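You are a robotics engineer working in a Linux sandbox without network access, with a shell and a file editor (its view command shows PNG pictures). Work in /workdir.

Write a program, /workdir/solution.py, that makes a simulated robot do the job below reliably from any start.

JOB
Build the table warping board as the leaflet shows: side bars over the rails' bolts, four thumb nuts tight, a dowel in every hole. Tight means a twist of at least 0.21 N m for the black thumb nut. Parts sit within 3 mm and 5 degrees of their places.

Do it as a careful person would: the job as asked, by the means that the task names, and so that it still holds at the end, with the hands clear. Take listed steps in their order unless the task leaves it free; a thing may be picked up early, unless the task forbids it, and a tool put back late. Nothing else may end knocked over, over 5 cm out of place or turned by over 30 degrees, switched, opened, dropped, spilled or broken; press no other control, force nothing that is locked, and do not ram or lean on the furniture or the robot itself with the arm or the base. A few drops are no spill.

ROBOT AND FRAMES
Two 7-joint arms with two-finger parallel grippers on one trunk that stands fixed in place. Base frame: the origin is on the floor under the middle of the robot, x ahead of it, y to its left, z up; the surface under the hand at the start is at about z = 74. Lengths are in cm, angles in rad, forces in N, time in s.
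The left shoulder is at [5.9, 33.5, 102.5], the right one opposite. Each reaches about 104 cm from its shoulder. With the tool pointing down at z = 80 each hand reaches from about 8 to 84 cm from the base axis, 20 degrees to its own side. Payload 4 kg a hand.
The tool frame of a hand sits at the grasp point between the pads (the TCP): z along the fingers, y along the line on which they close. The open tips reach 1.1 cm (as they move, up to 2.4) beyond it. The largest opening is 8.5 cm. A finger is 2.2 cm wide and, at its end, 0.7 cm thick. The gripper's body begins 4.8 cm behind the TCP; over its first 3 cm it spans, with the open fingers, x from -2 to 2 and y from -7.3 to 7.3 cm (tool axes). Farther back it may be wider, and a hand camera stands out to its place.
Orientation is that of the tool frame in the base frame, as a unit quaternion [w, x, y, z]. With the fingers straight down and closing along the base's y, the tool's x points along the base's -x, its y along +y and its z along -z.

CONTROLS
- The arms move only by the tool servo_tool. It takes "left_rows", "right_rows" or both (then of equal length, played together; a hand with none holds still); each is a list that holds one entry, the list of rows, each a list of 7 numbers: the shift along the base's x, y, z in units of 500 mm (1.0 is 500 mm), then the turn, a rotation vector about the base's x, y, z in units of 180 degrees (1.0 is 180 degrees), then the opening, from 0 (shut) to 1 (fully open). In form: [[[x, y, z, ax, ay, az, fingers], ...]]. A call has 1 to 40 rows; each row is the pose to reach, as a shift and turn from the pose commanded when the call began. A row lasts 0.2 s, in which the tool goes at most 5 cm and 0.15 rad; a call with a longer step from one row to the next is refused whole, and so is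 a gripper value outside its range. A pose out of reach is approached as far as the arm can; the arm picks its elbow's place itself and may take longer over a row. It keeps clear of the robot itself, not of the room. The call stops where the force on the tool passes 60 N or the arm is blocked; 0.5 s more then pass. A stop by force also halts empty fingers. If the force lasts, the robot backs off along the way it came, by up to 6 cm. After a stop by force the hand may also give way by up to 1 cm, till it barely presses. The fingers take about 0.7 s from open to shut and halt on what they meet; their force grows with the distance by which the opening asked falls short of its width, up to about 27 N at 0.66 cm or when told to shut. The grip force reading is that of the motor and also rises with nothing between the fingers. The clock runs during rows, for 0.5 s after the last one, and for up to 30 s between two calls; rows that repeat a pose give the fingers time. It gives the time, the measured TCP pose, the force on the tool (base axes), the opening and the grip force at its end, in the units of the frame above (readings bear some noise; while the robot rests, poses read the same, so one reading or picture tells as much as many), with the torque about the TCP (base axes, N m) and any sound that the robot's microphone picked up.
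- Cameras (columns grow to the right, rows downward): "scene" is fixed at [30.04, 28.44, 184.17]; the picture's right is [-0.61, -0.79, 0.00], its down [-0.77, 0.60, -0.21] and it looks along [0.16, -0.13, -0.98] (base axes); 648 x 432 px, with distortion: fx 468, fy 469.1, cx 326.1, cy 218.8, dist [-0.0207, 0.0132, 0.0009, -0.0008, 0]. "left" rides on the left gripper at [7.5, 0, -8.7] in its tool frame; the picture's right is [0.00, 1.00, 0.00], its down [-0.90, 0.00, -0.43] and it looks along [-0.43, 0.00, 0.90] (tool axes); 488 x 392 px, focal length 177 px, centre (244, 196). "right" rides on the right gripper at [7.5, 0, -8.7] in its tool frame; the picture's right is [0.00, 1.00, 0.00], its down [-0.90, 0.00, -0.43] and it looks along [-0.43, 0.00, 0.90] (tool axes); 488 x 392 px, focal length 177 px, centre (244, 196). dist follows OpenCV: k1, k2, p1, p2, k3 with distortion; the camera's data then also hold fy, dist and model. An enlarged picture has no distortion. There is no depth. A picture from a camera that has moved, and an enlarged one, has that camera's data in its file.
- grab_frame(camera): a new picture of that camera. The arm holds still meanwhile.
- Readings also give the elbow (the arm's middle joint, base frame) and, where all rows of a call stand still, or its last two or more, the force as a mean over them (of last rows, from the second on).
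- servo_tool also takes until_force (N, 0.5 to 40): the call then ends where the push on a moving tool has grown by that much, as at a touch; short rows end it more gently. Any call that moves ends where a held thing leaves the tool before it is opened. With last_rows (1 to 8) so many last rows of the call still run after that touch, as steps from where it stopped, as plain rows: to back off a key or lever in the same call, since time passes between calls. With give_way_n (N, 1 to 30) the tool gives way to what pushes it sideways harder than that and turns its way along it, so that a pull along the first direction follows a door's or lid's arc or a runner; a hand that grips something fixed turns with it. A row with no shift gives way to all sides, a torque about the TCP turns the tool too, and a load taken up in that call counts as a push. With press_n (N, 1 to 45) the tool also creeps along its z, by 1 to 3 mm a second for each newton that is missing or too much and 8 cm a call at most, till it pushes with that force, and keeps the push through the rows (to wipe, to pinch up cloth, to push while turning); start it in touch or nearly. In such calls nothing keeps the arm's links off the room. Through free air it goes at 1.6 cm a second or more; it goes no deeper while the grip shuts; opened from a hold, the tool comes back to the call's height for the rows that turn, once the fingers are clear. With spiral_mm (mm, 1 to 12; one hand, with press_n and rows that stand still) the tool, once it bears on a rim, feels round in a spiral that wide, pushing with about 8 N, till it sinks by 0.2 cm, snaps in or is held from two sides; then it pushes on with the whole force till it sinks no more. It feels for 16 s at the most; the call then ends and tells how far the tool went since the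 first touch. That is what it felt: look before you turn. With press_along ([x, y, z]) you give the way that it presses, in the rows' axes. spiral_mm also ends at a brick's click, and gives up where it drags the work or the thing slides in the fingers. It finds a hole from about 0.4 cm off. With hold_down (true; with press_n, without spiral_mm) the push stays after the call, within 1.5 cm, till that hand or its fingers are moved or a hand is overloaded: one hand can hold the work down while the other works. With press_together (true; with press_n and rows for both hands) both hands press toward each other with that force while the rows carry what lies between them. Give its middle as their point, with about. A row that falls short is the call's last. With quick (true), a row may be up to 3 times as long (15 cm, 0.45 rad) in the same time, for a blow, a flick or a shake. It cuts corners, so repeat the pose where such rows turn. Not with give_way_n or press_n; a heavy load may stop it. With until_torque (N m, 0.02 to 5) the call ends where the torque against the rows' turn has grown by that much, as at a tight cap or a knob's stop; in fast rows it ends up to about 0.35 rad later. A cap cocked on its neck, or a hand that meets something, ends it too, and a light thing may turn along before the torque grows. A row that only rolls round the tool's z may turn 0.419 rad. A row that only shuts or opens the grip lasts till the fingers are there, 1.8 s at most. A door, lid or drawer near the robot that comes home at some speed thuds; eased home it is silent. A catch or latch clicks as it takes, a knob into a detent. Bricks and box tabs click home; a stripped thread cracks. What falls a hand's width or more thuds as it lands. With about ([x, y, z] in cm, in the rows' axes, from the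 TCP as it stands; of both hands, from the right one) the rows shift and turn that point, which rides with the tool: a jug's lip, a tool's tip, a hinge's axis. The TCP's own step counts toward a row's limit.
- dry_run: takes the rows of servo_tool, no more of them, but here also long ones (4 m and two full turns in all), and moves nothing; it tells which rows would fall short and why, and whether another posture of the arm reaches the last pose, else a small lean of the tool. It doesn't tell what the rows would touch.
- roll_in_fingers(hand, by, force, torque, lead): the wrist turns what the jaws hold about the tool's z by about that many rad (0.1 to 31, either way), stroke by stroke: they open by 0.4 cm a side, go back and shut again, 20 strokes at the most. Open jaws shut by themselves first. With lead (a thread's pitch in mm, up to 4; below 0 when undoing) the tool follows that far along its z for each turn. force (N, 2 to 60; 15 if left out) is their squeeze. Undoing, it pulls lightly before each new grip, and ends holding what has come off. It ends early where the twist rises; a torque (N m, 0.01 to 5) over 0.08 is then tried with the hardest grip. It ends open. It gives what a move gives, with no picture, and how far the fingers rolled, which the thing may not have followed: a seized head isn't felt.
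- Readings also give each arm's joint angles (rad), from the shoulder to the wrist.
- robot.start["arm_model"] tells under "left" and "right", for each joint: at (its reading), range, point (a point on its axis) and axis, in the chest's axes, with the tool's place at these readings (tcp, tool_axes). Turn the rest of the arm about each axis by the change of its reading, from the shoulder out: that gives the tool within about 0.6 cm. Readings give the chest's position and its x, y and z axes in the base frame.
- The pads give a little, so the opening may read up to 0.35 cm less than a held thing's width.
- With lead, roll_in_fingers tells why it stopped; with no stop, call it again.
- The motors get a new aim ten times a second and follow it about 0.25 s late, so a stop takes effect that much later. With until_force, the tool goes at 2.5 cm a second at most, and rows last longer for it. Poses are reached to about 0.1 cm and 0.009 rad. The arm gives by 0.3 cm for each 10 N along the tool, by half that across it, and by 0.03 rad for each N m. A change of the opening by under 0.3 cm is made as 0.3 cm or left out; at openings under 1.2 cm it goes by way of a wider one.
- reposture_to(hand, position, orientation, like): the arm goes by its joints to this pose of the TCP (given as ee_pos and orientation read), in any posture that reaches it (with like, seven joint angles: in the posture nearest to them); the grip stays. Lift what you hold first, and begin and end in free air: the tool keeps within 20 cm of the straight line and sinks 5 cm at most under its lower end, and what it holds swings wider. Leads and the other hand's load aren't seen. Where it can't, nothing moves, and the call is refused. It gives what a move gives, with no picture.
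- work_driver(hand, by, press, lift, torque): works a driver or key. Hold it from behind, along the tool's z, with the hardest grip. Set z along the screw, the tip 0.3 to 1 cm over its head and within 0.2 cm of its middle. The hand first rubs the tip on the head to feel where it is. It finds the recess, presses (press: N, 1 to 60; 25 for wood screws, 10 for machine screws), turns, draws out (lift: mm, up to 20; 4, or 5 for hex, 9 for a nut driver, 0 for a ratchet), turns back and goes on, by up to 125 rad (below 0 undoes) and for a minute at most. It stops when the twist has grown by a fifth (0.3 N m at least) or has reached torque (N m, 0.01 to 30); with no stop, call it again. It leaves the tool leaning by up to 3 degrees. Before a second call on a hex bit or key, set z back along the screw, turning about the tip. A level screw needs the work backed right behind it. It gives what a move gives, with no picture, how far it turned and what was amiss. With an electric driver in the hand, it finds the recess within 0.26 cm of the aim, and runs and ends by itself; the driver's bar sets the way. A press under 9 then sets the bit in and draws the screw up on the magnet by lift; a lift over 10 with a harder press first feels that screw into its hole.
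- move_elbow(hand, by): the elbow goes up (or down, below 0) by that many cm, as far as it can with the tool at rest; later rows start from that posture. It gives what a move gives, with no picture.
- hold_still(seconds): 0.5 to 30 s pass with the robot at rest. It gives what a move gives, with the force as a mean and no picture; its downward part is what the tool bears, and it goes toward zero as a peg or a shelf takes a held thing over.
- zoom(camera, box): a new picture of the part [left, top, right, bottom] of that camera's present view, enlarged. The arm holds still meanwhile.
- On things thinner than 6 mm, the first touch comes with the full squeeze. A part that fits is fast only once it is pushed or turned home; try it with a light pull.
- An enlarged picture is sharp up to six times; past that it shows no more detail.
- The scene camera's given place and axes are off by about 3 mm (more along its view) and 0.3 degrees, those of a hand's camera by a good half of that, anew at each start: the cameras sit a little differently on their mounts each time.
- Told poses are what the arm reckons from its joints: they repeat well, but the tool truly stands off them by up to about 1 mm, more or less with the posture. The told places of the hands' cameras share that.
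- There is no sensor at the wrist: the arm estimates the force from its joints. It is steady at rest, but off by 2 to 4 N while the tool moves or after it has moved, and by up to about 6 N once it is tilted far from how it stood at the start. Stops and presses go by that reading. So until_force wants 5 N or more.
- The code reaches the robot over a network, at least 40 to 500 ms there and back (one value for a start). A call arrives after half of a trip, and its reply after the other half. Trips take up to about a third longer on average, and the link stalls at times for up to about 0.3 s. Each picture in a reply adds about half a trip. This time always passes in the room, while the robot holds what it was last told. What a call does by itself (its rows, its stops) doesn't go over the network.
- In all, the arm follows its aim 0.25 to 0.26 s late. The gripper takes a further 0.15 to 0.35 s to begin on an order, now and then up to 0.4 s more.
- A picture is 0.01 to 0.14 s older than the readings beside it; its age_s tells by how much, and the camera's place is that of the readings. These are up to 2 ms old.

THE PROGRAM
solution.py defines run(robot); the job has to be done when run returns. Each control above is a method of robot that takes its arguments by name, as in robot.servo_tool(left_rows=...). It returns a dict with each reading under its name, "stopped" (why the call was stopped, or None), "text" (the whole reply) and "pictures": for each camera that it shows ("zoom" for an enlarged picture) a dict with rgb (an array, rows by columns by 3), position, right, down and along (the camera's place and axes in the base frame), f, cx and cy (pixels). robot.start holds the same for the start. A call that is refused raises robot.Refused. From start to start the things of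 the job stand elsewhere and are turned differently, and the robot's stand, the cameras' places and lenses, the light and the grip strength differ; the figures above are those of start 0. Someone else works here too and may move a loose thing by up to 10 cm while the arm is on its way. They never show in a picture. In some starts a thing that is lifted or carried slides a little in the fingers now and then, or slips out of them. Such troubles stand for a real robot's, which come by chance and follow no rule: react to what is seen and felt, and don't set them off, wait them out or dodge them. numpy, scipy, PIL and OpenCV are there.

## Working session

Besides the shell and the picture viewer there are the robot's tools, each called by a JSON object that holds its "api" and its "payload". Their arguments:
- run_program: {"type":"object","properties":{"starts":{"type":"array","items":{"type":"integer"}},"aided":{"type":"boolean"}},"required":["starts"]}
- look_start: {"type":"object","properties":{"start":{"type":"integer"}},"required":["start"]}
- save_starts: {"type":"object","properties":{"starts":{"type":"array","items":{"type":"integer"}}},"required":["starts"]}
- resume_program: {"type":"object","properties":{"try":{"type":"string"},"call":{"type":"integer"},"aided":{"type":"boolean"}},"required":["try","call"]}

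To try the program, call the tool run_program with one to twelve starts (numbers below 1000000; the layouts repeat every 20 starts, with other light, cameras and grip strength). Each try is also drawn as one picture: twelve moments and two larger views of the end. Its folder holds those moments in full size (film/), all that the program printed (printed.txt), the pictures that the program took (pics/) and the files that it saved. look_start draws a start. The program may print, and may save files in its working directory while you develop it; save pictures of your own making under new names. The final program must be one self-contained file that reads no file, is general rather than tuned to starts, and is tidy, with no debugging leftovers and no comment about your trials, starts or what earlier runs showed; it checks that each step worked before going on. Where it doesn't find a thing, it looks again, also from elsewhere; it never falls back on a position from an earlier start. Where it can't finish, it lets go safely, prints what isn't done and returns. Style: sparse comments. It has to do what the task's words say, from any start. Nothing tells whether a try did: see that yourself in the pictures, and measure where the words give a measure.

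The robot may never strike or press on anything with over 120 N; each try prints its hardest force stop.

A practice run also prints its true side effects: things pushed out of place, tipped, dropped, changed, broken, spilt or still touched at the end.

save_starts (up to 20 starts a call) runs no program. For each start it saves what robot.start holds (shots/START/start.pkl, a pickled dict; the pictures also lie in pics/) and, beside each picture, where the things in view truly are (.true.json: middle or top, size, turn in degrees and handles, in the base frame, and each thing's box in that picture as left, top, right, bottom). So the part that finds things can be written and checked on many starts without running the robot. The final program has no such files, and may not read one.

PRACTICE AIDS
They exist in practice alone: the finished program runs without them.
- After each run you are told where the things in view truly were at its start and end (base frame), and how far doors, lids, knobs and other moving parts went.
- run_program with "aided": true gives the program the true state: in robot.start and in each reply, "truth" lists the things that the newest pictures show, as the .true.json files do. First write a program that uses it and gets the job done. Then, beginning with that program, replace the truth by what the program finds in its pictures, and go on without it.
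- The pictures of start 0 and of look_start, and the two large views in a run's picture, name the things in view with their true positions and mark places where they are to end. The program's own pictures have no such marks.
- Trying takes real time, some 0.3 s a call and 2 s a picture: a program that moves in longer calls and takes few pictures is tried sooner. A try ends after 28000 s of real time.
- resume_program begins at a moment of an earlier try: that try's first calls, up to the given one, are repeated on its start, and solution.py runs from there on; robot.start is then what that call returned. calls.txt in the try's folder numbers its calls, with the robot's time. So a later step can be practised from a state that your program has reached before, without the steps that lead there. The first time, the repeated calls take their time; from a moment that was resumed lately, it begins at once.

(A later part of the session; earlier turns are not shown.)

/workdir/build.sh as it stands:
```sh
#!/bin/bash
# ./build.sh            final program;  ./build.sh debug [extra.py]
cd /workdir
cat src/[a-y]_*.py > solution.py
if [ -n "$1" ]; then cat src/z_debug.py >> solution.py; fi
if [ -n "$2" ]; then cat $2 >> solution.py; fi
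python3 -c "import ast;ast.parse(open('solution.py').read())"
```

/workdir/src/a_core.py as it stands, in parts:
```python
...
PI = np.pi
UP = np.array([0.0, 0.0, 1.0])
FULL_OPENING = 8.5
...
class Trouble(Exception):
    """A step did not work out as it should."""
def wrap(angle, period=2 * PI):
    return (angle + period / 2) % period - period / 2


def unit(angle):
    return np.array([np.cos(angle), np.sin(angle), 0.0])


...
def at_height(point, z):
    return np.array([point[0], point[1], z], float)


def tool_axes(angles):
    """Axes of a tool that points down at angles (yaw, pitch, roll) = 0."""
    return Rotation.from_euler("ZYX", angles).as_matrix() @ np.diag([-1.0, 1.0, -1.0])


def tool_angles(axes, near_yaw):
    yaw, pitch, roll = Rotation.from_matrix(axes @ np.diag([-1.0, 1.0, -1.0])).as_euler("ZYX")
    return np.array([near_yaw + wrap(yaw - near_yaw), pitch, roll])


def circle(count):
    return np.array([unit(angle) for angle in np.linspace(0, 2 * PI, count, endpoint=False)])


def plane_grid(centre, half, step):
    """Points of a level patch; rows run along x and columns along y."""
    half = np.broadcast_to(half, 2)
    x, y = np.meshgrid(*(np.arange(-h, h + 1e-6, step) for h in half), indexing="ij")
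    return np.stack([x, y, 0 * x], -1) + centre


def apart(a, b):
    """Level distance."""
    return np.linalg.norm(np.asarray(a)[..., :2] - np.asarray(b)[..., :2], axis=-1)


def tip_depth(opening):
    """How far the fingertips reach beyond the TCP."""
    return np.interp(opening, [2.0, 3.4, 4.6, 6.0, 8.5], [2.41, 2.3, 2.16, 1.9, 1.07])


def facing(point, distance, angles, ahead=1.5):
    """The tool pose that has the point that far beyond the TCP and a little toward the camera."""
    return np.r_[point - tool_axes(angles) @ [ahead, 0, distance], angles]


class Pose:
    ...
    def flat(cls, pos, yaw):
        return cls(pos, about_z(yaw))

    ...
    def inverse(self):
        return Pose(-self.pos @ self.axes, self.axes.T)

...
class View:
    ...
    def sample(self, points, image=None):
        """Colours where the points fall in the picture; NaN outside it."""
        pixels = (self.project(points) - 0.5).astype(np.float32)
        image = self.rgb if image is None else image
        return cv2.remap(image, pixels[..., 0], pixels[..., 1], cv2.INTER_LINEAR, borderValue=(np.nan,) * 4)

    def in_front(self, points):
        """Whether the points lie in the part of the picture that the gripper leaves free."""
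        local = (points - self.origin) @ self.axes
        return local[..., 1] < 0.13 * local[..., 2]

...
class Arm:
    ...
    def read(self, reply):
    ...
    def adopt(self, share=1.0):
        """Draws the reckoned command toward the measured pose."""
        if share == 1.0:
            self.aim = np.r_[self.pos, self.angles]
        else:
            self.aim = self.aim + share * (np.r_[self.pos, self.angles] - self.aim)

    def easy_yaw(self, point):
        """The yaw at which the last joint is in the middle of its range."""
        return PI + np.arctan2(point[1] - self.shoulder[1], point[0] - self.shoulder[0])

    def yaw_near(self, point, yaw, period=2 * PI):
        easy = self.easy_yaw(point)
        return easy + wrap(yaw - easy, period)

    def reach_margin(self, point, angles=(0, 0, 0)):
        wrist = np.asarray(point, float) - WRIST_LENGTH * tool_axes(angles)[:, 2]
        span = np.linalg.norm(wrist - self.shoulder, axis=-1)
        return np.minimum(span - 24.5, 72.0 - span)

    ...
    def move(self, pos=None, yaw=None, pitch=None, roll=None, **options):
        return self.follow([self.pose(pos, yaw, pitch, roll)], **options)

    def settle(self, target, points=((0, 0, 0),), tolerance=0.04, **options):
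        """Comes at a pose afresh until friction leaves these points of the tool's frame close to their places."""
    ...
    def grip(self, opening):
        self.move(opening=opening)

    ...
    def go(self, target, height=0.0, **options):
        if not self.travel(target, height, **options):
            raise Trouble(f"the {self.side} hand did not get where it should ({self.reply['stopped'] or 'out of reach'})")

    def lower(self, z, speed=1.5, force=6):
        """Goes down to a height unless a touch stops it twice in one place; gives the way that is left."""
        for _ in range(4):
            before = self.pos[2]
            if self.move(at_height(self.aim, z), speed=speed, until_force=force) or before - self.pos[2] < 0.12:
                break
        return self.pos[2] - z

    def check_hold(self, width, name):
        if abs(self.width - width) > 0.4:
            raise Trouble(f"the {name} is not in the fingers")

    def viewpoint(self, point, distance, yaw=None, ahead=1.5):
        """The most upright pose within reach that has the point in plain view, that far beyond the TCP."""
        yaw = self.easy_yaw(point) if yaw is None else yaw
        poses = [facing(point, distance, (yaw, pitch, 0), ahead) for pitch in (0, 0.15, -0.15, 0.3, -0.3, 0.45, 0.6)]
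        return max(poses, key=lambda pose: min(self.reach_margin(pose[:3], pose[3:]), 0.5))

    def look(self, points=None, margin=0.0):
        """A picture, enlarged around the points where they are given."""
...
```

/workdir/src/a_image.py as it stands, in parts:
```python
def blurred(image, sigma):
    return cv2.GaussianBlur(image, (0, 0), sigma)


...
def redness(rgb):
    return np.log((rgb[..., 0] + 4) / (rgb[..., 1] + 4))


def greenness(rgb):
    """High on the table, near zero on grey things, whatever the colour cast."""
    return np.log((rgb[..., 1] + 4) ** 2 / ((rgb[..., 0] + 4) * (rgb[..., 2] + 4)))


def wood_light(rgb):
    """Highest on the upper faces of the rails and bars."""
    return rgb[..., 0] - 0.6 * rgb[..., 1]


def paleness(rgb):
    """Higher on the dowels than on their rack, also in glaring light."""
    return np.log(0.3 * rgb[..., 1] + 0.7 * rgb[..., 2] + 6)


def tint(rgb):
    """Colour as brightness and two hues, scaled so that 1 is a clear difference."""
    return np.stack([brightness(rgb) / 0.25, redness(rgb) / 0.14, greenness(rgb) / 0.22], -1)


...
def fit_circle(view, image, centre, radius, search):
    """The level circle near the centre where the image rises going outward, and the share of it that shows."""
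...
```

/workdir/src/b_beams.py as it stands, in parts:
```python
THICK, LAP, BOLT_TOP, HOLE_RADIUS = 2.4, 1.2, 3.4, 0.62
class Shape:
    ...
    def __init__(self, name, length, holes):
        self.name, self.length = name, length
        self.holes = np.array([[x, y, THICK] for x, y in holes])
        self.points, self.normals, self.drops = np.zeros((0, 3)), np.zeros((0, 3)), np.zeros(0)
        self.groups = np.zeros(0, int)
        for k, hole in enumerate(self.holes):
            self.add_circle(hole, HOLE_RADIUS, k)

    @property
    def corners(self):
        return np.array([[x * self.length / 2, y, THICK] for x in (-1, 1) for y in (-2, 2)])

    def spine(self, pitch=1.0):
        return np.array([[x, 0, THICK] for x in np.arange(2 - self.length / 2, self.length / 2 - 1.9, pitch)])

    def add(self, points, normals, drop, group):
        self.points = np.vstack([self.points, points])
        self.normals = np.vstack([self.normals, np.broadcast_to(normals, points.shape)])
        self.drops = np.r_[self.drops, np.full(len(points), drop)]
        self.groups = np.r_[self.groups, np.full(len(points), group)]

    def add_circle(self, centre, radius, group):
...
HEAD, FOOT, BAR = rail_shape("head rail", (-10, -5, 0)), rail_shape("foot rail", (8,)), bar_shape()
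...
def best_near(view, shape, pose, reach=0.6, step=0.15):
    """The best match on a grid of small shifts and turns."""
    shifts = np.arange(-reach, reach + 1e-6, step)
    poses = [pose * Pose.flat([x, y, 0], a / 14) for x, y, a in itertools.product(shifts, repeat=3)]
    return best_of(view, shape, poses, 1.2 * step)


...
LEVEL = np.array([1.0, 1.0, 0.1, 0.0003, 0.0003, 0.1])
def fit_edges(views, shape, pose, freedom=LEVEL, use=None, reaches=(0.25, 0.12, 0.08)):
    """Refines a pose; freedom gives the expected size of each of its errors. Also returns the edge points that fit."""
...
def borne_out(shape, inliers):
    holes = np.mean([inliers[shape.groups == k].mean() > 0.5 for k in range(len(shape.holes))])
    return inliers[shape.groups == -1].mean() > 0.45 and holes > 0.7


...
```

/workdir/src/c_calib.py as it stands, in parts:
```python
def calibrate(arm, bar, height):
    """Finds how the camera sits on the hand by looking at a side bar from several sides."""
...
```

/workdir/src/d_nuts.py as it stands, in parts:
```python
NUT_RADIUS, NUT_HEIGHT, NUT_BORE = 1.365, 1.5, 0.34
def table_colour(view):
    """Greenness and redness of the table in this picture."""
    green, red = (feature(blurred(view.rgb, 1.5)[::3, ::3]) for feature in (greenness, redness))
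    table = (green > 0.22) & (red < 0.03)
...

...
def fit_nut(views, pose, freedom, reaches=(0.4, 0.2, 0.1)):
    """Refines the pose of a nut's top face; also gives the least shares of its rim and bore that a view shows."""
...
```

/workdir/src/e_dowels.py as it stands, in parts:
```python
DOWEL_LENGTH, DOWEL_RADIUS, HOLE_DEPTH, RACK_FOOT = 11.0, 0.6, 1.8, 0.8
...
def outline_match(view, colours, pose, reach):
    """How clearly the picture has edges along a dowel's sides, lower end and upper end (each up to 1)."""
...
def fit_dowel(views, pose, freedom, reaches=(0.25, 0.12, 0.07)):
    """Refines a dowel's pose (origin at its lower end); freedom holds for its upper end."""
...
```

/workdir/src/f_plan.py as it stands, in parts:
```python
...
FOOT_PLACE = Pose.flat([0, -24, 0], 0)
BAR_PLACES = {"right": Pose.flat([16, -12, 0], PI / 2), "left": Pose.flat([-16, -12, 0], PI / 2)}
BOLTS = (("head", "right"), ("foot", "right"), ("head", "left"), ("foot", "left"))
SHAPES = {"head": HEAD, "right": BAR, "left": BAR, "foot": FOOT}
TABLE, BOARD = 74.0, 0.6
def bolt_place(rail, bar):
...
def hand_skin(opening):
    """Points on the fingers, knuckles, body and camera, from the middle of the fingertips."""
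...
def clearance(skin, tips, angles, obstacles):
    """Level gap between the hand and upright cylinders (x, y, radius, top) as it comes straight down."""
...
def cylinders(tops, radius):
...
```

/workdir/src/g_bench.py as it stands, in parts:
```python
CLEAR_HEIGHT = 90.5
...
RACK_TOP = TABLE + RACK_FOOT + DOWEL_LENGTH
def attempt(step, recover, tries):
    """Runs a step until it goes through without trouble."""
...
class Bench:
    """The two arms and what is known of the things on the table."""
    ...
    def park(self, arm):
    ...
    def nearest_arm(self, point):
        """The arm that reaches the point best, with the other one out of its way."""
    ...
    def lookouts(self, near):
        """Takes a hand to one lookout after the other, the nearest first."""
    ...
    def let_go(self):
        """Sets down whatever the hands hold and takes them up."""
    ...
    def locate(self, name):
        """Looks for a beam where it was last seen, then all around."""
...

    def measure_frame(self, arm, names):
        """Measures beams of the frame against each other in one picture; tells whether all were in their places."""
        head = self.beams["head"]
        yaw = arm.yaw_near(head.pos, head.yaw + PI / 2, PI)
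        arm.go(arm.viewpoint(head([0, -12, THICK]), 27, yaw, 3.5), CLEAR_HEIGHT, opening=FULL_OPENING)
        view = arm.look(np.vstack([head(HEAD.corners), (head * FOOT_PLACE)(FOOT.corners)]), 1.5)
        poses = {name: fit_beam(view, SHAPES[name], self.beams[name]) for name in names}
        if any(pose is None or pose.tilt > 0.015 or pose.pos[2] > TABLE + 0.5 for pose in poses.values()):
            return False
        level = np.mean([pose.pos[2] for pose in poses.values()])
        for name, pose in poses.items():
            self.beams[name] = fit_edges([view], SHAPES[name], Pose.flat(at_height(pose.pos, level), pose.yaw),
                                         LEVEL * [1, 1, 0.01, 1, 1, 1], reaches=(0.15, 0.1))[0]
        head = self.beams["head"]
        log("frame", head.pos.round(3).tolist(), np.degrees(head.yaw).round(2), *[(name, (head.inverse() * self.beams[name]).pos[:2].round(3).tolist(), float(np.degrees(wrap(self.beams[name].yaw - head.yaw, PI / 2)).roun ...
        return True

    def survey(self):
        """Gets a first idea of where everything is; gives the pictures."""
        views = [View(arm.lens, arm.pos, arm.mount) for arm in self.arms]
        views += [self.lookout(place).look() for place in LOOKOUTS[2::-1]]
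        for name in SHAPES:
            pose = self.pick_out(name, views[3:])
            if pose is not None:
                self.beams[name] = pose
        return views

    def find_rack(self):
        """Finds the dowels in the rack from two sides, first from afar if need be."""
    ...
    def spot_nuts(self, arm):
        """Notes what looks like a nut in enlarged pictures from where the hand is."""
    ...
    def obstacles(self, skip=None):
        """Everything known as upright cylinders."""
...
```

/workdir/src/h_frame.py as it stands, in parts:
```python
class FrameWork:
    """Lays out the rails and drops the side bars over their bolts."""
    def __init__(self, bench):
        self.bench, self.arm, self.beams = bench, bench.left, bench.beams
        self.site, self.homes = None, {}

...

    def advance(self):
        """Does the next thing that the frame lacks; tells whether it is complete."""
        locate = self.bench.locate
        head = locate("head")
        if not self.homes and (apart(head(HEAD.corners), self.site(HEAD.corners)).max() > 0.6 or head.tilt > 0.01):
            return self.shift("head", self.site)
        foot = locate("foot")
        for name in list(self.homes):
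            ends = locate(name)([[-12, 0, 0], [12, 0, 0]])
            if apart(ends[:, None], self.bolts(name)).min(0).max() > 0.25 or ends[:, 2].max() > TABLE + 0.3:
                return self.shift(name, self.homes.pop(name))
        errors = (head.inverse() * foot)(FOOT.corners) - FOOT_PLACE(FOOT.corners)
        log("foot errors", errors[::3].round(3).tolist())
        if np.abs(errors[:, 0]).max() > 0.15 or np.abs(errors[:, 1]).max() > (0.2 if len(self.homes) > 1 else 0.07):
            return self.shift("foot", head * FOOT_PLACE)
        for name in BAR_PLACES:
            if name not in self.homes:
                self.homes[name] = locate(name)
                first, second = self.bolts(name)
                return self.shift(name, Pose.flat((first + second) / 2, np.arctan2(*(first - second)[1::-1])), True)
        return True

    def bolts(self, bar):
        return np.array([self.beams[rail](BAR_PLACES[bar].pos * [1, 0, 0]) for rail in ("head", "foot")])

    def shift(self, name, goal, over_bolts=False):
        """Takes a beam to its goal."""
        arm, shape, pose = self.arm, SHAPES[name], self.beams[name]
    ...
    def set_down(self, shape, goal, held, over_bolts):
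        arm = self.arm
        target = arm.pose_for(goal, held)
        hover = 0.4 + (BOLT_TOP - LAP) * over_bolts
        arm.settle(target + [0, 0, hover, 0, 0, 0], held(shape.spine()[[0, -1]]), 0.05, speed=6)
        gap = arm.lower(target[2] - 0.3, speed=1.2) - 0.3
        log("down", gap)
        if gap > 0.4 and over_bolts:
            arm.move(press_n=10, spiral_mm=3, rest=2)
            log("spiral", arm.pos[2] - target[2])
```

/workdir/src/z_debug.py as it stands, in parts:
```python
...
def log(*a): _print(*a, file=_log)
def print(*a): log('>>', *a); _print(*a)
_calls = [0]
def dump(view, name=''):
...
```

```bash
cd /workdir && python3 - <<'E'
p='src/g_bench.py'; s=open(p).read()
old=s[s.index("    def measure_frame("):s.index("    def survey(self):")]
s=s.replace(old,'''    def measure_frame(self, arm, bars=tuple(BAR_PLACES)):
        """Measures the rails and these bars against each other in one picture; tells whether all were there."""
        head = self.beams["head"]
        yaw = arm.yaw_near(head.pos, head.yaw + PI / 2, PI)
        arm.go(arm.viewpoint(head([0, -12, THICK]), 27, yaw, 3.5), CLEAR_HEIGHT, opening=FULL_OPENING)
        view = arm.look(np.vstack([head(HEAD.corners), (head * FOOT_PLACE)(FOOT.corners)]), 1.5)
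        names, poses, found = ("head", "foot", *bars), {}, True
        for name in names:
            shape, pose = SHAPES[name], self.beams[name]
            poses[name], inliers = fit_edges([view], shape, best_near(view, shape, Pose.flat(pose.pos, pose.yaw)),
                                             LEVEL, shape.uppermost if bars else None)
            found &= borne_out(shape, inliers) and abs(poses[name].pos[2] - TABLE) < 0.45
        if found:
            level = np.mean([poses[name].pos[2] for name in bars or names])
            for name, pose in poses.items():
                self.beams[name] = fit_edges([view], SHAPES[name], Pose.flat(at_height(pose.pos, level), pose.yaw),
                                             LEVEL * [1, 1, 0.01, 1, 1, 1], SHAPES[name].uppermost, (0.15, 0.1))[0]
        head = self.beams["head"]
        log("frame", found, head.pos.round(2).tolist(), np.degrees(head.yaw).round(2), *[(name, (head.inverse() * self.beams[name]).pos[:2].round(2).tolist(), float(np.degrees(wrap(self.beams[name].yaw - head.yaw, PI / 2)).round(2))) for name in names[1:]])
        return found

    def foot_errors(self):
        """How far the foot rail's bolts are off their places, along and across the head rail."""
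        bolts = [[16, 0, 0], [-16, 0, 0]]
        return np.abs((self.beams["head"].inverse() * self.beams["foot"])(bolts) - FOOT_PLACE(bolts)).max(0)[:2]

''')
open(p,'w').write(s)

p='src/b_beams.py'; s=open(p).read()
s=s.replace('''    def spine(self''','''    @property
    def uppermost(self):
        """The edge points that stay in view once the frame is put together."""
        return (self.points[:, 2] == THICK) & (self.groups != -3)

    def spine(self''')
s=s.replace('''    holes = np.mean([inliers[shape.groups == k].mean() > 0.5 for k in range(len(shape.holes))])
    return inliers[shape.groups == -1].mean() > 0.45 and holes > 0.7''','''    holes = np.mean([inliers[shape.groups == k].mean() > 0.5 for k in range(len(shape.holes))])
    return inliers[(shape.groups == -1) & shape.uppermost].mean() > 0.55 and holes > 0.6''')
open(p,'w').write(s)

p='src/h_frame.py'; s=open(p).read()
old=s[s.index("    def advance(self):"):s.index("    def bolts(self")]
s=s.replace(old,'''    def advance(self):
        """Does the next thing that the frame lacks; tells whether it is complete."""
        bench, bars = self.bench, tuple(self.homes)
        laid = "foot" in self.beams and bench.foot_errors().max() < 1
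        if not (laid and bench.measure_frame(bench.use(self.arm), bars)):
            for name in ("head", "foot", *bars):
                bench.locate(name)
        head = self.beams["head"]
        if not bars and (apart(head(HEAD.corners), self.site(HEAD.corners)).max() > 0.7 or head.tilt > 0.012):
            return self.shift("head", self.site)
        for name in bars:
            ends = self.beams[name]([[-12, 0, 0], [12, 0, 0]])
            if apart(ends[:, None], self.bolts(name)).min(0).max() > 0.3 or ends[:, 2].max() > TABLE + 0.6:
                return self.shift(name, self.homes.pop(name))
        along, across = bench.foot_errors()
        if along > 0.15 or across > (0.08, 0.14, 0.25)[len(bars)]:
            if max(along, across) < 0.4 and not bars:
                self.trim -= 0.6 * ((head.inverse() * self.beams["foot"]).pos - FOOT_PLACE.pos) * [1, 1, 0]
            return self.shift("foot", head * FOOT_PLACE * Pose.flat(self.trim, 0))
        for name in BAR_PLACES:
            if name not in bars:
                self.homes[name] = bench.locate(name)
                first, second = self.bolts(name)
                return self.shift(name, Pose.flat((first + second) / 2, np.arctan2(*(first - second)[1::-1])), True)
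        return True

''')
s=s.replace("self.site, self.homes = None, {}","self.site, self.homes, self.trim = None, {}, np.zeros(3)")
s=s.replace('''        if gap > 0.4 and over_bolts:
            arm.move(press_n=10, spiral_mm=3, rest=2)
            log("spiral", arm.pos[2] - target[2])
''','''        for _ in range(2):
            if over_bolts and arm.pos[2] > target[2] + 0.4:
                arm.move(press_n=10, spiral_mm=3, rest=2)
                log("spiral", arm.pos[2] - target[2])
''')
open(p,'w').write(s)
E
cat > src/i_nuts.py <<'E'


NUT_WIDTH, NUT_LEAD, NUT_TORQUE = 2.68, 0.1, 0.33
NUT_IN_PLACE = np.array([0.4, 0.4, 0.05, 0.003, 0.003, 0.001])


class NutWork:
    """Sets the thumb nuts on the bolts and runs them tight."""

    def __init__(self, bench):
        self.bench, self.beams = bench, bench.beams
        self.brought = set()

    def fit_all(self):
        bench = self.bench
        attempt(lambda: calibrate(bench.use(bench.right), bench.locate("right"), CLEAR_HEIGHT), bench.let_go, 3)
        attempt(bench.find_rack, bench.let_go, 2)
        for bolt in BOLTS:
            attempt(lambda: self.fit(bolt), bench.let_go, 8)

    def fit(self, bolt):
        self.bench.follow_frame()
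        if bolt not in self.brought:
            self.bring(bolt)
            self.brought.add(bolt)
        self.tighten(bolt)
        for _ in range(3):
            if len(self.brought) > 1 or self.square(bolt):
                break

    def bolt_point(self, bolt, bar_pose=None):
        """Where a bolt passes the upper face of its bar."""
        rail, bar = bolt
        on_rail = self.beams[rail](bolt_place("head", bar))
        end = np.array([12 * np.sign(self.beams[bar].inverse()(on_rail)[0]), 0, THICK])
        return (bar_pose or self.beams[bar])(end) + np.clip(on_rail - self.beams[bar](end), -0.1, 0.1) / 2

    def examine(self, arm, point):
        """The pose of the upper face of the nut near a point, from two pictures; None if there is no nut."""
        easy = arm.easy_yaw(point)
        arm.go(arm.viewpoint(point, 15.5, easy, 5.5), CLEAR_HEIGHT, opening=FULL_OPENING)
        views = [arm.look(point, 4.5)]
        spots = spot_nuts(views[0], point[2])[0]
        spots = spots[apart(spots, point) < 2.5]
        start = Pose.flat(spots[0] if len(spots) else point, 0)
        nut, rim, bore = fit_nut(views, start, np.array([0.4, 0.4, 0.4, 0.02, 0.02, 0.001]))
        log("nut 1", nut.pos, round(rim, 2), round(bore, 2))
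        if rim < 0.4:
            return None
        tall = np.vstack([self.bench.rack, self.bench.standing])
        shifts = [views[0].origin - arm.pos - way for way in 7.5 * circle(8)]
        shifts = [at_height(nut.pos - shift, arm.aim[2]) for shift in shifts]
        shifts = [place for place in shifts if arm.reach_margin(place, arm.aim[3:]) > 0] or [arm.aim[:3]]

        def worth(place):
            eye = place + views[0].origin - arm.pos
            sight = np.linspace(nut.pos, (nut.pos + eye) / 2, 6)
            return min(apart(sight[:, None], tall).min(initial=3), 3) + 0.5 * min(apart(eye, views[0].origin), 8)

        arm.move(max(shifts, key=worth))
        views.append(arm.look(nut.pos, 3.0))
        nut, rim, bore = fit_nut(views, nut, np.array([0.4, 0.4, 0.5, 0.15, 0.15, 0.001]))
        log("nut 2", nut.pos, round(nut.tilt, 3), round(rim, 2), round(bore, 2))
        return nut if rim > 0.4 and bore > 0.3 and nut.pos[2] > TABLE + 1 else None

    def next_nut(self):
        """A loose nut, with a picture of the ground around it."""
        bench = self.bench
        places = bench.lookouts(bench.rack.mean(0) - [8, 0, 0])
        bolts = np.array([self.bolt_point(bolt) for bolt in BOLTS])
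        rejected = np.zeros((0, 3))
        while True:
            bench.nuts = bench.nuts[apart(bench.nuts[:, None], np.vstack([bolts, rejected])).min(1) > 1.5]
            if len(bench.nuts):
                point = bench.nuts[np.argmin(apart(bench.nuts[:, None], bolts).min(1))]
                arm = bench.nearest_arm(at_height(point, CLEAR_HEIGHT))
                nut = self.examine(arm, point)
                if nut is not None:
                    bench.nuts = bench.nuts[apart(bench.nuts, nut.pos) > 2.5]
                    return nut, arm.look(nut.pos, 6.0)
                rejected = np.vstack([rejected, point])
            elif (arm := next(places, None)) is not None:
                bench.spot_nuts(arm)
            else:
                raise Trouble("a thumb nut is nowhere to be seen")

    def plan(self, nut, view, bolt):
        """The arm, opening and grasp for a nut, and the pose in which that hand sets it level on the bolt."""
        grid = plane_grid(at_height(nut.pos, TABLE + BOARD), 5.0, 0.5)
        green, red = table_colour(view)
        rgb = view.sample(grid, blurred(view.rgb, 2.0))
        raised = ~((greenness(rgb) > 0.55 * green) & (redness(rgb) < min(red + 0.17, 0.06)))
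        raised &= apart(grid, nut.pos) > NUT_RADIUS + 0.5
        fixed = self.bench.obstacles()
        around = np.vstack([fixed, cylinders(self.bench.nuts + 0.2 * UP, NUT_RADIUS + 0.2),
                            cylinders(at_height(self.bench.rack.T, 0 * self.bench.rack[:, 2] + TABLE + 2.6).T, 2.9),
                            cylinders(grid[raised] - 0.25 * UP, 0.1)])
        if nut.tilt < 0.1:
            nut = Pose.flat(nut.pos, 0)
        seat = self.bolt_point(bolt) + 2.0 * UP
        skins = {opening: hand_skin(opening) for opening in (4.2, 3.4)}
        options = []
        for arm, pitch in itertools.product(self.bench.arms, (0, 0.15, -0.15, 0.3, -0.3, 0.45, 0.6)):
            def at_bolt(yaw):
                pose = facing(seat, 1.4, (yaw, pitch, 0), 0)
                return min(arm.reach_margin(pose[:3] + lift * UP, pose[3:]) for lift in (0, 11)) > 0.5 and \
                    clearance(skins[4.2], seat - UP, pose[3:], fixed) > 0.8
            last_yaw = next(filter(at_bolt, arm.easy_yaw(seat) + np.array([0, 0.5, -0.5, 1, -1, 1.5, -1.5, 2, -2])), None)
            if last_yaw is None:
                continue
            for turn, depth, opening in itertools.product(np.linspace(-2.3, 2.3, 19), (1.1, 0.7), skins):
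                yaw = arm.easy_yaw(nut.pos) + turn
                axes = nut.axes @ tool_axes((yaw - nut.yaw, pitch, 0))
                angles = tool_angles(axes, yaw)
                tips = nut(-(depth - 0.9 * abs(np.sin(pitch))) * UP)
                grasp = np.r_[tips - tip_depth(NUT_WIDTH) * axes[:, 2], angles]
                if min(arm.reach_margin(at_height(grasp, z), angles) for z in (grasp[2], CLEAR_HEIGHT)) > 0.5:
                    gap = clearance(skins[opening], tips, angles, around)
                    worth = 4 * min(gap, 0.5) + depth - 1.5 * abs(pitch) + 0.2 * opening - 0.03 * abs(turn)
                    options.append((worth, gap, arm, opening, grasp, (last_yaw, pitch, 0)))
        if not options:
            raise Trouble("a thumb nut lies out of reach")
        best = max(options, key=lambda option: option[0])
        log("plan", best[2].side, round(best[1], 2), best[3], best[4][:3], np.degrees(best[4][3:]), np.degrees(best[5]))
        return (nut, *best[2:])

    def bring(self, bolt):
        bench = self.bench
        nut, arm, opening, grasp, last_angles = self.plan(*self.next_nut(), bolt)
        bench.nuts = np.vstack([bench.nuts, nut.pos])
        bench.use(arm).go(grasp + [0, 0, 3, 0, 0, 0], CLEAR_HEIGHT, opening=opening, speed=12)
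        found, rim, _ = fit_nut([arm.look(nut.pos, 3.0)], nut, NUT_IN_PLACE)
        log("nut 3", found.pos - nut.pos, rim)
        if rim < 0.3:
            raise Trouble("the thumb nut has moved")
        grasp[:2] += (found.pos - nut.pos)[:2]
        arm.go(grasp + [0, 0, 1.6, 0, 0, 0], speed=6)
        if arm.lower(grasp[2], force=8) > 0.3:
            raise Trouble("something is in the way at the thumb nut")
        arm.grip(0)
        arm.check_hold(NUT_WIDTH, "thumb nut")
        bench.nuts = bench.nuts[:-1]
        held = Pose(arm.hand.inverse()(found.pos) * [1, 0, 1], tool_axes((0, last_angles[1], 0)).T)
        self.put_on(arm, bolt, held, last_angles)

    def put_on(self, arm, bolt, held, angles):
        """Lowers the nut in the fingers over the tip of a bolt."""
        def above(point, gap):
            top = point + (BOLT_TOP - THICK + gap + NUT_HEIGHT) * UP
            return np.r_[top - tool_axes(angles) @ held.pos, angles]

        point = self.bolt_point(bolt)
        arm.go(above(point, 3.0), CLEAR_HEIGHT, speed=12)
        for count in range(3):
            arm.check_hold(NUT_WIDTH, "thumb nut")
            view = arm.look([point, arm.hand(held.pos)], 5.0)
            nut, rim, bore = fit_nut([view], arm.hand * held, np.array([0.3, 0.05, 0.08, 0.01, 0.02, 0.001]))
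            log("in hand", (arm.hand * held).inverse()(nut.pos), round(nut.tilt, 3), round(rim, 2), round(bore, 2))
            held = arm.hand.inverse() * nut
            point = self.bolt_point(bolt, self.bench.refit(view, bolt[1]))
            arm.settle(above(point, 0.3), [held.pos], speed=6)
            sunk = above(point, -0.25)[2]
            log("nut down", arm.lower(sunk - 0.6, speed=1.0) - 0.85)
            if arm.pos[2] > sunk and count:
                arm.move(press_n=8, spiral_mm=3, press_along=[0, 0, -1], rest=2)
                log("spiral", arm.pos[2] - sunk - 0.25)
            if arm.pos[2] < sunk:
                break
            arm.go(above(point, 3.0), speed=6)
        else:
            raise Trouble("the thumb nut does not go over its bolt")
        arm.grip(4.0)
        arm.move(arm.aim[:3] + 3 * UP, speed=8)

    def over_nut(self, bolt):
        """Takes a hand down around the nut on a bolt; gives the arm and that pose."""
        point = self.bolt_point(bolt) + 1.8 * UP
        arm = self.bench.nearest_arm(point + 1.4 * UP)
        nut = self.examine(arm, point)
        if nut is None or apart(nut.pos, point) > 0.6 or abs(nut.pos[2] - point[2]) > 0.7:
            self.brought.discard(bolt)
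            raise Trouble("the thumb nut is not on its bolt")
        log("on bolt", nut.pos - self.bolt_point(bolt))
        pose = arm.pose(nut.pos + (tip_depth(NUT_WIDTH) - 1.0) * UP, arm.easy_yaw(point) + 1.2)
        arm.go(pose + [0, 0, 1.8, 0, 0, 0], CLEAR_HEIGHT, opening=4.2, speed=12)
        if arm.lower(pose[2], force=8) > 0.3:
            raise Trouble("something is in the way at a bolt")
        return arm, pose

    def run_down(self, arm, pose):
        """Turns the nut until it has twice stood the full twist."""
        total, stops = 0.0, 0
        while stops < 2:
            if total > 80:
                raise Trouble("a thumb nut does not come tight")
            arm.go(pose - [0, 0, min(total, 45) * NUT_LEAD / (2 * PI), 0, 0, 0], opening=4.2)
            reply = self.bench.robot.roll_in_fingers(hand=arm.side, by=5.1, force=15, torque=NUT_TORQUE,
                                                     lead=10 * NUT_LEAD)
            arm.read(reply)
            arm.adopt()
            arm.opening = arm.width
            rolled, stop = abs(reply.get("fingers rolled", 0)), reply["stopped"] or ""
            if stop and "twist" not in stop:
                raise Trouble(f"a thumb nut could not be turned ({stop})")
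            total += rolled
            stops = (stops + 1 if rolled < 1.0 else 1) if stop else 0
            log("rolled", round(rolled, 2), round(total, 1), stops, arm.pos - pose[:3])
        arm.move(arm.aim[:3] + 3 * UP, opening=4.2, speed=8)

    def tighten(self, bolt):
        arm, pose = self.over_nut(bolt)
        self.run_down(arm, pose)
        nut = self.examine(arm, self.bolt_point(bolt) + NUT_HEIGHT * UP)
        log("tight", nut and nut.pos - self.bolt_point(bolt))

    def square(self, bolt):
        """The first tight nut sets the frame's angles: if they are off, it is eased, moved and tightened again."""
        self.bench.follow_frame()
        head = self.beams["head"]
        shear = head.inverse()(self.beams["foot"].pos)[0]
        if abs(shear) < 0.14:
            return True
        arm, pose = self.over_nut(bolt)
        arm.move(yaw=pose[3] - 1.2)
        arm.grip(0)
        arm.move(pose[:3] + 0.02 * UP, pose[3])
        pose[:3] += shear * head.axes[:, 0]
        arm.move(pose[:3], speed=1, rest=2)
        arm.grip(4.2)
        self.run_down(arm, pose)
        return False
E
cat > src/j_dowels.py <<'E'


DOWEL_GAP = 2.8
GRASP_BELOW_TOP = 1.5
CARRY_HEIGHT = RACK_TOP + DOWEL_LENGTH + 0.8
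HOLES = [(name, k) for name in ("head", "foot", "left", "right") for k in range(len(SHAPES[name].holes))]


def standing_dowel(top):
    return Pose.flat(top - DOWEL_LENGTH * UP, 0)


class DowelWork:
    """Takes the dowels from the rack to the holes."""

    def __init__(self, bench):
        self.bench, self.beams = bench, bench.beams
        self.filled = []
        self.skin = hand_skin(DOWEL_GAP)

    def fill_all(self):
        bench = self.bench
        bench.follow_frame()
        for hole in HOLES:
            attempt(lambda: self.fill(hole), self.recover, 6)

    def recover(self):
        self.bench.let_go()
        self.bench.follow_frame()
        self.bench.find_rack()

    def hole_point(self, hole):
        return self.beams[hole[0]](SHAPES[hole[0]].holes[hole[1]])

    def grasp(self, arm, top, pitch, others):
        """A pose for the hand on a standing dowel that is in reach and clear of the others, or None."""
        for turn in (0, 0.4, -0.4, 0.8, -0.8, 1.2, -1.2, 1.6, -1.6):
            pose = facing(top - GRASP_BELOW_TOP * UP, 0.9, (arm.easy_yaw(top) + turn, pitch, 0), 0)
            tips = pose[:3] + tip_depth(DOWEL_GAP) * tool_axes(pose[3:])[:, 2]
            if (min(arm.reach_margin(at_height(pose, z), pose[3:]) for z in (pose[2], CARRY_HEIGHT)) > 0.5
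                    and clearance(self.skin, tips, pose[3:], others[apart(others, top) > 1.5]) > 0.4):
                return pose
        return None

    def plan(self, point):
        """The arm, the dowel, and the poses for taking it and for setting it in, as upright as can be."""
        bench = self.bench
        others = cylinders(np.vstack([bench.rack, bench.standing]), DOWEL_RADIUS)
        for pitch, arm in itertools.product((0, 0.15, -0.15, 0.3, -0.3, 0.45, 0.6), bench.arms[::-1]):
            end = self.grasp(arm, point + (DOWEL_LENGTH - HOLE_DEPTH) * UP, pitch, others)
            if end is not None:
                for top in bench.rack[np.argsort(bench.rack[:, 1])]:
                    start = self.grasp(arm, top, pitch, others)
                    if start is not None:
                        return arm, top, start, end
        raise Trouble("no dowel can be brought to a hole")

    def fill(self, hole):
        bench = self.bench
        arm, top, start, end = self.plan(self.hole_point(hole))
        log("DOWEL", hole, arm.side, top, np.degrees(start[3:5]), np.degrees(end[3]))
        held = self.pick(bench.use(arm), top, start)
        point = self.insert(arm, hole, held, end[3:])
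        top = point + (DOWEL_LENGTH - HOLE_DEPTH) * UP
        view = arm.look([point, top], 2.0)
        dowel = fit_dowel([view], standing_dowel(top), np.array([0.15, 0.15, 0.05, 0.02, 0.02, 0.001]))
        sides, _, upper = outline_match(view, tint(blurred(view.rgb, 0.8)), dowel, 2)
        log("stands", dowel(DOWEL_LENGTH * UP) - top, round(dowel.tilt, 3), round(sides, 2), round(upper, 2))
        if sides < 0.4:
            raise Trouble("the dowel does not stand in its hole")
        self.filled.append(hole)
        bench.standing = np.vstack([bench.standing, top])

    def pick(self, arm, top, grasp):
        """Draws a dowel out of the rack; gives its pose in the hand."""
        bench = self.bench
        arm.go(grasp + [0, 0, 5.5, 0, 0, 0], CLEAR_HEIGHT, opening=DOWEL_GAP)
        view = arm.look(top, 2.5)
        found, share = fit_circle(view, -paleness(blurred(view.rgb, 1.0)), top - 0.2 * UP, DOWEL_RADIUS, 0.7)
        dowel = fit_dowel([view], standing_dowel(at_height(found, top[2])), np.array([0.2, 0.2, 0.03, 0.02, 0.02, 0.001]))
        sides, _, upper = outline_match(view, tint(blurred(view.rgb, 0.8)), dowel, 2)
        log("in rack", found - top, share, dowel(DOWEL_LENGTH * UP) - top, round(dowel.tilt, 3), round(sides, 2), round(upper, 2))
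        if sides < 0.4 or upper < 0.4:
            raise Trouble("the dowel has moved")
        shift = (dowel((DOWEL_LENGTH - GRASP_BELOW_TOP) * UP) - top) * [1, 1, 0]
        grasp[:3] += shift
        arm.go(grasp + [0, 0, 3.6, 0, 0, 0], speed=8)
        if arm.lower(grasp[2], speed=2.5, force=8) > 0.4:
            raise Trouble("something is in the way at a dowel")
        arm.grip(0)
        arm.check_hold(2 * DOWEL_RADIUS, "dowel")
        bench.rack = bench.rack[apart(bench.rack, top) > 1.5]
        held = arm.hand.inverse() * Pose.flat(top + shift - DOWEL_LENGTH * UP, arm.angles[0])
        arm.go(arm.pose(arm.aim[:3] + 2.5 * UP), speed=4)
        return Pose(held.pos * [1, 0, 1], held.axes)

    def insert(self, arm, hole, held, angles):
        """Carries the dowel to a hole and pushes it home; gives the place of the hole."""
        def above(point, gap, back=0.0):
            hand = Pose.flat(point + gap * UP + back * unit(angles[0]), angles[0]) * held.inverse()
            return np.r_[hand.pos, tool_angles(hand.axes, angles[0])]

        point = self.hole_point(hole)
        arm.go(above(point, 2.5, 1.0), CARRY_HEIGHT, speed=14)
        for count in range(4):
            arm.check_hold(2 * DOWEL_RADIUS, "dowel")
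            dowel = arm.hand * held
            view = arm.look([point, dowel.pos, dowel(DOWEL_LENGTH * UP)], 2.0)
            found = fit_dowel([view], dowel, np.array([0.15, 0.05, 0.08, 0.005, 0.03, 0.001]))
            log("in hand", dowel.inverse()(found.pos), dowel.inverse()(found(DOWEL_LENGTH * UP)), outline_match(view, tint(blurred(view.rgb, 0.8)), found, 2))
            held = arm.hand.inverse() * found
            seen, share = fit_circle(view, np.log(np.maximum(wood_light(blurred(view.rgb, 1.0)), 0) + 6), point,
                                     HOLE_RADIUS, 0.8)
            log("hole", seen - point, share)
            if share < 0.4:
                raise Trouble("the hole is not where it was")
            point = seen
            arm.settle(above(point, 0.3), [held.pos], 0.05, speed=8)
            home = above(point, -HOLE_DEPTH)[2]
            log("dowel down", arm.lower(home - 0.8, speed=2.0) - 0.8)
            if arm.pos[2] > home + 1.2 and count:
                arm.move(press_n=8, spiral_mm=3, press_along=[0, 0, -1], rest=2)
                log("spiral", arm.pos[2] - home)
            if arm.pos[2] < home + 1.2:
                log("pushed", arm.lower(home - 0.8, speed=1.5, force=12) - 0.8)
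                break
            arm.go(above(point, 2.5, 1.0), arm.pos[2] + 2, speed=8)
        else:
            raise Trouble("the dowel does not go into its hole")
        arm.grip(DOWEL_GAP)
        arm.move(arm.aim[:3] + 5.5 * UP, speed=10)
        return point
E
python3 - <<'E'
p='/workdir/src/g_bench.py'; s=open(p).read()
s=s.replace('''    def foot_errors(self):''','''    def follow_frame(self):
        """Finds the joined frame anew."""
        arm = self.nearest_arm(self.beams["head"]([0, -12, 30]))
        if not self.measure_frame(arm):
            raise Trouble("the frame is not where it was")

    def refit(self, view, name):
        """The pose of a beam of the frame from a close picture of a part of it."""
        shape, pose = SHAPES[name], self.beams[name]
        use = shape.uppermost & view.in_front(pose(shape.points))
        found, inliers = fit_edges([view], shape, pose, np.array([0.3, 0.3, 0.03, 0.0003, 0.0003, 0.005]), use)
        log("refit", found.pos - pose.pos, inliers.sum())
        return found

    def foot_errors(self):''')
open(p,'w').write(s)
E
cat > src/k_run.py <<'E'


def run(robot):
    bench = Bench(robot)
    steps = (("the frame", FrameWork(bench).build), ("the thumb nuts", NutWork(bench).fit_all),
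             ("the dowels", DowelWork(bench).fill_all))
    for index, (_, step) in enumerate(steps):
        try:
            step()
        except (Trouble, robot.Refused) as trouble:
            print(f"Not done: {', '.join(name for name, _ in steps[index:])} ({trouble}).")
            break
    bench.let_go()
    for arm in bench.arms:
        bench.park(arm)
E
cat >> src/z_debug.py <<'E'
def save_state(bench, **more):
    d = dict(beams={k: (p.pos, p.axes) for k, p in bench.beams.items()}, rack=bench.rack, standing=bench.standing, nuts=bench.nuts, mounts=[a.mount for a in bench.arms], cal=[a.calibrated for a in bench.arms], **more)
    _pk.dump(d, open(f'state{_calls[0]:04d}.pkl', 'wb')); log('STATE', _calls[0])
def load_state(bench, d):
    bench.beams.update({k: Pose(*p) for k, p in d['beams'].items()})
    bench.rack, bench.standing, bench.nuts = (np.array(d[k], float).reshape(-1, 3) for k in ('rack', 'standing', 'nuts'))
    for a, m, c in zip(bench.arms, d['mounts'], d['cal']): a.mount, a.calibrated = np.array(m), c
class _Count:
    def __init__(self, robot): self._r = robot
    def __getattr__(self, k):
        v = getattr(self._r, k)
        if k in ('start', 'Refused'): return v
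        def f(**a):
            _calls[0] += 1
            return v(**a)
        return f
_init = Bench.__init__
def _bi(self, robot): _init(self, _Count(robot))
Bench.__init__ = _bi
def _wrap(cls, name, **extra):
    f = getattr(cls, name)
    def g(self, *a):
        save_state(self.bench, step=name, args=a, **{k: getattr(self, k) for k in extra})
        return f(self, *a)
    setattr(cls, name, g)
_wrap(NutWork, 'fit_all'); _wrap(NutWork, 'fit', brought=1); _wrap(DowelWork, 'fill', filled=1)
E
./build.sh d
```

```text
(no output)
```

{"api": "run_program", "payload": {"starts": [0,5,7,19], "aided": true}}

```text
start 0: the program ran to its end; ended at 227 s after 112 calls; force stops 1, the hardest at 72 N; side effects: none; picture: runs/023_start0/film.png
truly, at the start (base frame, cm): head rail middle [59.4, 15.5, 75.7], turned -90.0 degrees; foot rail middle [48.0, 40.4, 76.3], turned -3.0 degrees; side bar middle [48.4, 47.4, 75.8], turned -93.0 degrees; side bar middle [48.7, 54.4, 75.8], turned -93.0 degrees; birch dowel middle [49.5, -10.8, 80.3], turned -90.0 degrees; birch dowel middle [49.5, -15.3, 80.3], turned -90.0 degrees; birch dowel middle [49.5, -19.8, 80.3], turned -90.0 degrees; birch dowel middle [49.5, -24.3, 80.3], turned -90.0 degrees; birch dowel middle [54.0, -10.8, 80.3], turned -90.0 degrees; birch dowel middle [54.0, -15.3, 80.3], turned -90.0 degrees; birch dowel middle [54.0, -19.8, 80.3], turned -90.0 degrees; birch dowel middle [54.0, -24.3, 80.3], turned -90.0 degrees; birch dowel middle [58.5, -10.8, 80.3], turned -90.0 degrees; birch dowel middle [58.5, -15.3, 80.3], turned -90.0 degrees; birch dowel middle [58.5, -19.8, 80.3], turned -90.0 degrees; birch dowel middle [58.5, -24.3, 80.3], turned -90.0 degrees
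truly, at the end (base frame, cm): head rail middle [59.3, 15.5, 75.7], turned -90.0 degrees; foot rail middle [35.4, 15.7, 75.7], turned -90.0 degrees; side bar middle [47.3, -0.5, 75.2], turned -90.0 degrees; side bar middle [47.3, 31.6, 75.2], turned -90.0 degrees; birch dowel middle [49.5, -10.8, 80.3], turned -90.0 degrees; birch dowel middle [49.5, -15.3, 80.3], turned -90.0 degrees; birch dowel middle [49.5, -19.8, 80.3], turned -90.0 degrees; birch dowel middle [49.5, -24.3, 80.3], turned -90.0 degrees; birch dowel middle [54.0, -10.8, 80.3], turned -90.0 degrees; birch dowel middle [54.0, -15.3, 80.3], turned -90.0 degrees; birch dowel middle [54.0, -19.8, 80.3], turned -90.0 degrees; birch dowel middle [54.0, -24.3, 80.3], turned -90.0 degrees; birch dowel middle [58.5, -10.8, 80.3], turned -90.0 degrees; birch dowel middle [58.5, -15.3, 80.3], turned -90.0 degrees; birch dowel middle [58.5, -19.8, 80.3], turned -90.0 degrees; birch dowel middle [58.5, -24.3, 80.3], turned -90.0 degrees
Not done: the thumb nuts, the dowels (the right hand did not get where it should (out of reach)).

start 5: the program crashed; ended at 281 s after 156 calls; force stops 3, the hardest at 70 N; side effects: none; picture: runs/023_start5/film.png
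truly, at the start (base frame, cm): head rail middle [50.3, 19.8, 75.7], turned -83.0 degrees; foot rail middle [42.4, 48.9, 76.3], turned -4.0 degrees; side bar middle [42.9, 55.9, 75.8], turned -94.0 degrees; side bar middle [43.3, 62.9, 75.8], turned -94.0 degrees; birch dowel middle [39.5, -5.7, 80.3], turned -90.0 degrees; birch dowel middle [39.5, -10.2, 80.3], turned -90.0 degrees; birch dowel middle [39.5, -14.7, 80.3], turned -90.0 degrees; birch dowel middle [39.5, -19.2, 80.3], turned -90.0 degrees; birch dowel middle [44.0, -5.7, 80.3], turned -90.0 degrees; birch dowel middle [44.0, -10.2, 80.3], turned -90.0 degrees; birch dowel middle [44.0, -14.7, 80.3], turned -90.0 degrees; birch dowel middle [44.0, -19.2, 80.3], turned -90.0 degrees; birch dowel middle [48.5, -5.7, 80.3], turned -90.0 degrees; birch dowel middle [48.5, -10.2, 80.3], turned -90.0 degrees; birch dowel middle [48.5, -14.7, 80.3], turned -90.0 degrees; birch dowel middle [48.5, -19.2, 80.3], turned -90.0 degrees
truly, at the end (base frame, cm): head rail middle [53.5, 21.3, 75.7], turned -93.0 degrees; foot rail middle [29.5, 22.6, 75.7], turned -93.0 degrees; side bar middle [42.4, 37.9, 75.2], turned -93.0 degrees; side bar middle [40.6, 5.9, 75.2], turned -93.0 degrees; birch dowel middle [39.5, -5.7, 80.3], turned -90.0 degrees; birch dowel middle [39.5, -10.2, 80.3], turned -90.0 degrees; birch dowel middle [39.5, -14.7, 80.3], turned -90.0 degrees; birch dowel middle [39.5, -19.2, 80.3], turned -90.0 degrees; birch dowel middle [44.0, -5.7, 80.3], turned -90.0 degrees; birch dowel middle [44.0, -10.2, 80.3], turned -90.0 degrees; birch dowel middle [44.0, -14.7, 80.3], turned -90.0 degrees; birch dowel middle [44.0, -19.2, 80.3], turned -90.0 degrees; birch dowel middle [48.5, -5.7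, 80.3], turned -90.0 degrees; birch dowel middle [48.5, -10.2, 80.3], turned -90.0 degrees; birch dowel middle [48.5, -14.7, 80.3], turned -90.0 degrees; birch dowel middle [48.5, -19.2, 80.3], turned -90.0 degrees
Not done: the thumb nuts, the dowels (the left hand did not get where it should (stopped in row 4 (right hand): the force on the tool passed its limit at 61 N (the readings are from after the stop) (hand on the other arm); the commanded pose is now the measured one)).
Traceback (most recent call last):
  File "solution.py", line 1578, in run
    bench.park(arm)
    ~~~~~~~~~~^^^^^
  File "solution.py", line 924, in park
    arm.go(arm.pose(PARKING[arm.side], PI), 100, opening=FULL_OPENING if arm.pos[2] > 89 else None)
    ~~~~~~^^^^^^^^^^^^^^^^^^^^^^^^^^^^^^^^^^^^^^^^^^^^^^^^^^^^^^^^^^^^^^^^^^^^^^^^^^^^^^^^^^^^^^^^^
  File "solution.py", line 274, in go
    raise Trouble(f"the {self.side} hand did not get where it should ({self.reply['stopped'] or 'out of reach'})")
<run_path>.Trouble: the right hand did not get where it should (out of reach)

start 7: the program crashed; ended at 286 s after 148 calls; force stops 0; side effects: none; picture: runs/023_start7/film.png
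truly, at the start (base frame, cm): head rail middle [52.0, 11.7, 75.7], turned -121.0 degrees; foot rail middle [45.2, 35.9, 76.3], turned -3.0 degrees; side bar middle [45.6, 42.9, 75.8], turned -93.0 degrees; side bar middle [45.2, 52.8, 75.8], turned 95.0 degrees; birch dowel middle [44.5, -15.8, 80.3], turned -90.0 degrees; birch dowel middle [44.5, -20.3, 80.3], turned -90.0 degrees; birch dowel middle [44.5, -24.8, 80.3], turned -90.0 degrees; birch dowel middle [44.5, -29.3, 80.3], turned -90.0 degrees; birch dowel middle [49.0, -15.8, 80.3], turned -90.0 degrees; birch dowel middle [49.0, -20.3, 80.3], turned -90.0 degrees; birch dowel middle [49.0, -24.8, 80.3], turned -90.0 degrees; birch dowel middle [49.0, -29.3, 80.3], turned -90.0 degrees; birch dowel middle [53.5, -15.8, 80.3], turned -90.0 degrees; birch dowel middle [53.5, -20.3, 80.3], turned -90.0 degrees; birch dowel middle [53.5, -24.8, 80.3], turned -90.0 degrees; birch dowel middle [53.5, -29.3, 80.3], turned -90.0 degrees
truly, at the end (base frame, cm): head rail middle [52.1, 11.1, 75.7], turned -90.0 degrees; foot rail middle [28.1, 11.1, 75.7], turned -90.0 degrees; side bar middle [40.2, 27.1, 75.2], turned -90.0 degrees; side bar middle [40.1, -5.0, 75.2], turned 90.0 degrees; birch dowel middle [44.5, -15.8, 80.3], turned -90.0 degrees; birch dowel middle [44.5, -20.3, 80.3], turned -90.0 degrees; birch dowel middle [44.5, -24.8, 80.3], turned -90.0 degrees; birch dowel middle [49.0, -15.8, 80.3], turned -90.0 degrees; birch dowel middle [49.0, -20.3, 80.3], turned -90.0 degrees; birch dowel middle [49.0, -24.8, 80.3], turned -90.0 degrees; birch dowel middle [49.0, -29.3, 80.3], turned -90.0 degrees; birch dowel middle [53.5, -15.8, 80.3], turned -90.0 degrees; birch dowel middle [53.5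, -20.3, 80.3], turned -90.0 degrees; birch dowel middle [53.5, -24.8, 80.3], turned -90.0 degrees; birch dowel middle [53.5, -29.3, 80.3], turned -90.0 degrees; black thumb nut middle [32.9, -11.8, 74.8], turned -171.0 degrees
Not done: the thumb nuts, the dowels (the camera could not be checked against a side bar).
Traceback (most recent call last):
  File "solution.py", line 1578, in run
    bench.park(arm)
    ~~~~~~~~~~^^^^^
  File "solution.py", line 924, in park
    arm.go(arm.pose(PARKING[arm.side], PI), 100, opening=FULL_OPENING if arm.pos[2] > 89 else None)
    ~~~~~~^^^^^^^^^^^^^^^^^^^^^^^^^^^^^^^^^^^^^^^^^^^^^^^^^^^^^^^^^^^^^^^^^^^^^^^^^^^^^^^^^^^^^^^^^
  File "solution.py", line 274, in go
    raise Trouble(f"the {self.side} hand did not get where it should ({self.reply['stopped'] or 'out of reach'})")
<run_path>.Trouble: the left hand did not get where it should (stopped in row 2 (left hand): the arm was blocked (hand on the other arm); the commanded pose is now the measured one)

start 19: the program ran to its end; ended at 177 s after 92 calls; force stops 0; side effects: none; picture: runs/023_start19/film.png
truly, at the start (base frame, cm): head rail middle [48.2, 20.1, 75.7], turned 88.0 degrees; foot rail middle [46.4, 46.1, 76.3], turned 178.0 degrees; side bar middle [45.4, 53.9, 75.8], turned -90.0 degrees; side bar middle [40.0, 63.4, 75.8], turned 87.0 degrees; birch dowel middle [39.5, -5.7, 80.3], turned -90.0 degrees; birch dowel middle [39.5, -10.2, 80.3], turned -90.0 degrees; birch dowel middle [39.5, -14.7, 80.3], turned -90.0 degrees; birch dowel middle [39.5, -19.2, 80.3], turned -90.0 degrees; birch dowel middle [44.0, -5.7, 80.3], turned -90.0 degrees; birch dowel middle [44.0, -10.2, 80.3], turned -90.0 degrees; birch dowel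 middle [44.0, -14.7, 80.3], turned -90.0 degrees; birch dowel middle [44.0, -19.2, 80.3], turned -90.0 degrees; birch dowel middle [48.5, -5.7, 80.3], turned -90.0 degrees; birch dowel middle [48.5, -10.2, 80.3], turned -90.0 degrees; birch dowel middle [48.5, -14.7, 80.3], turned -90.0 degrees; birch dowel middle [48.5, -19.2, 80.3], turned -90.0 degrees
truly, at the end (base frame, cm): head rail middle [54.6, 20.9, 75.7], turned -90.0 degrees; foot rail middle [46.4, 46.1, 76.3], turned 178.0 degrees; side bar middle [45.4, 53.9, 75.8], turned -90.0 degrees; side bar middle [40.0, 63.4, 75.8], turned 87.0 degrees; birch dowel middle [39.5, -5.7, 80.3], turned -90.0 degrees; birch dowel middle [39.5, -10.2, 80.3], turned -90.0 degrees; birch dowel middle [39.5, -14.7, 80.3], turned -90.0 degrees; birch dowel middle [39.5, -19.2, 80.3], turned -90.0 degrees; birch dowel middle [44.0, -5.7, 80.3], turned -90.0 degrees; birch dowel middle [44.0, -10.2, 80.3], turned -90.0 degrees; birch dowel middle [44.0, -14.7, 80.3], turned -90.0 degrees; birch dowel middle [44.0, -19.2, 80.3], turned -90.0 degrees; birch dowel middle [48.5, -5.7, 80.3], turned -90.0 degrees; birch dowel middle [48.5, -10.2, 80.3], turned -90.0 degrees; birch dowel middle [48.5, -14.7, 80.3], turned -90.0 degrees; birch dowel middle [48.5, -19.2, 80.3], turned -90.0 degrees
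Not done: the frame, the thumb nuts, the dowels (the foot rail has moved).
```

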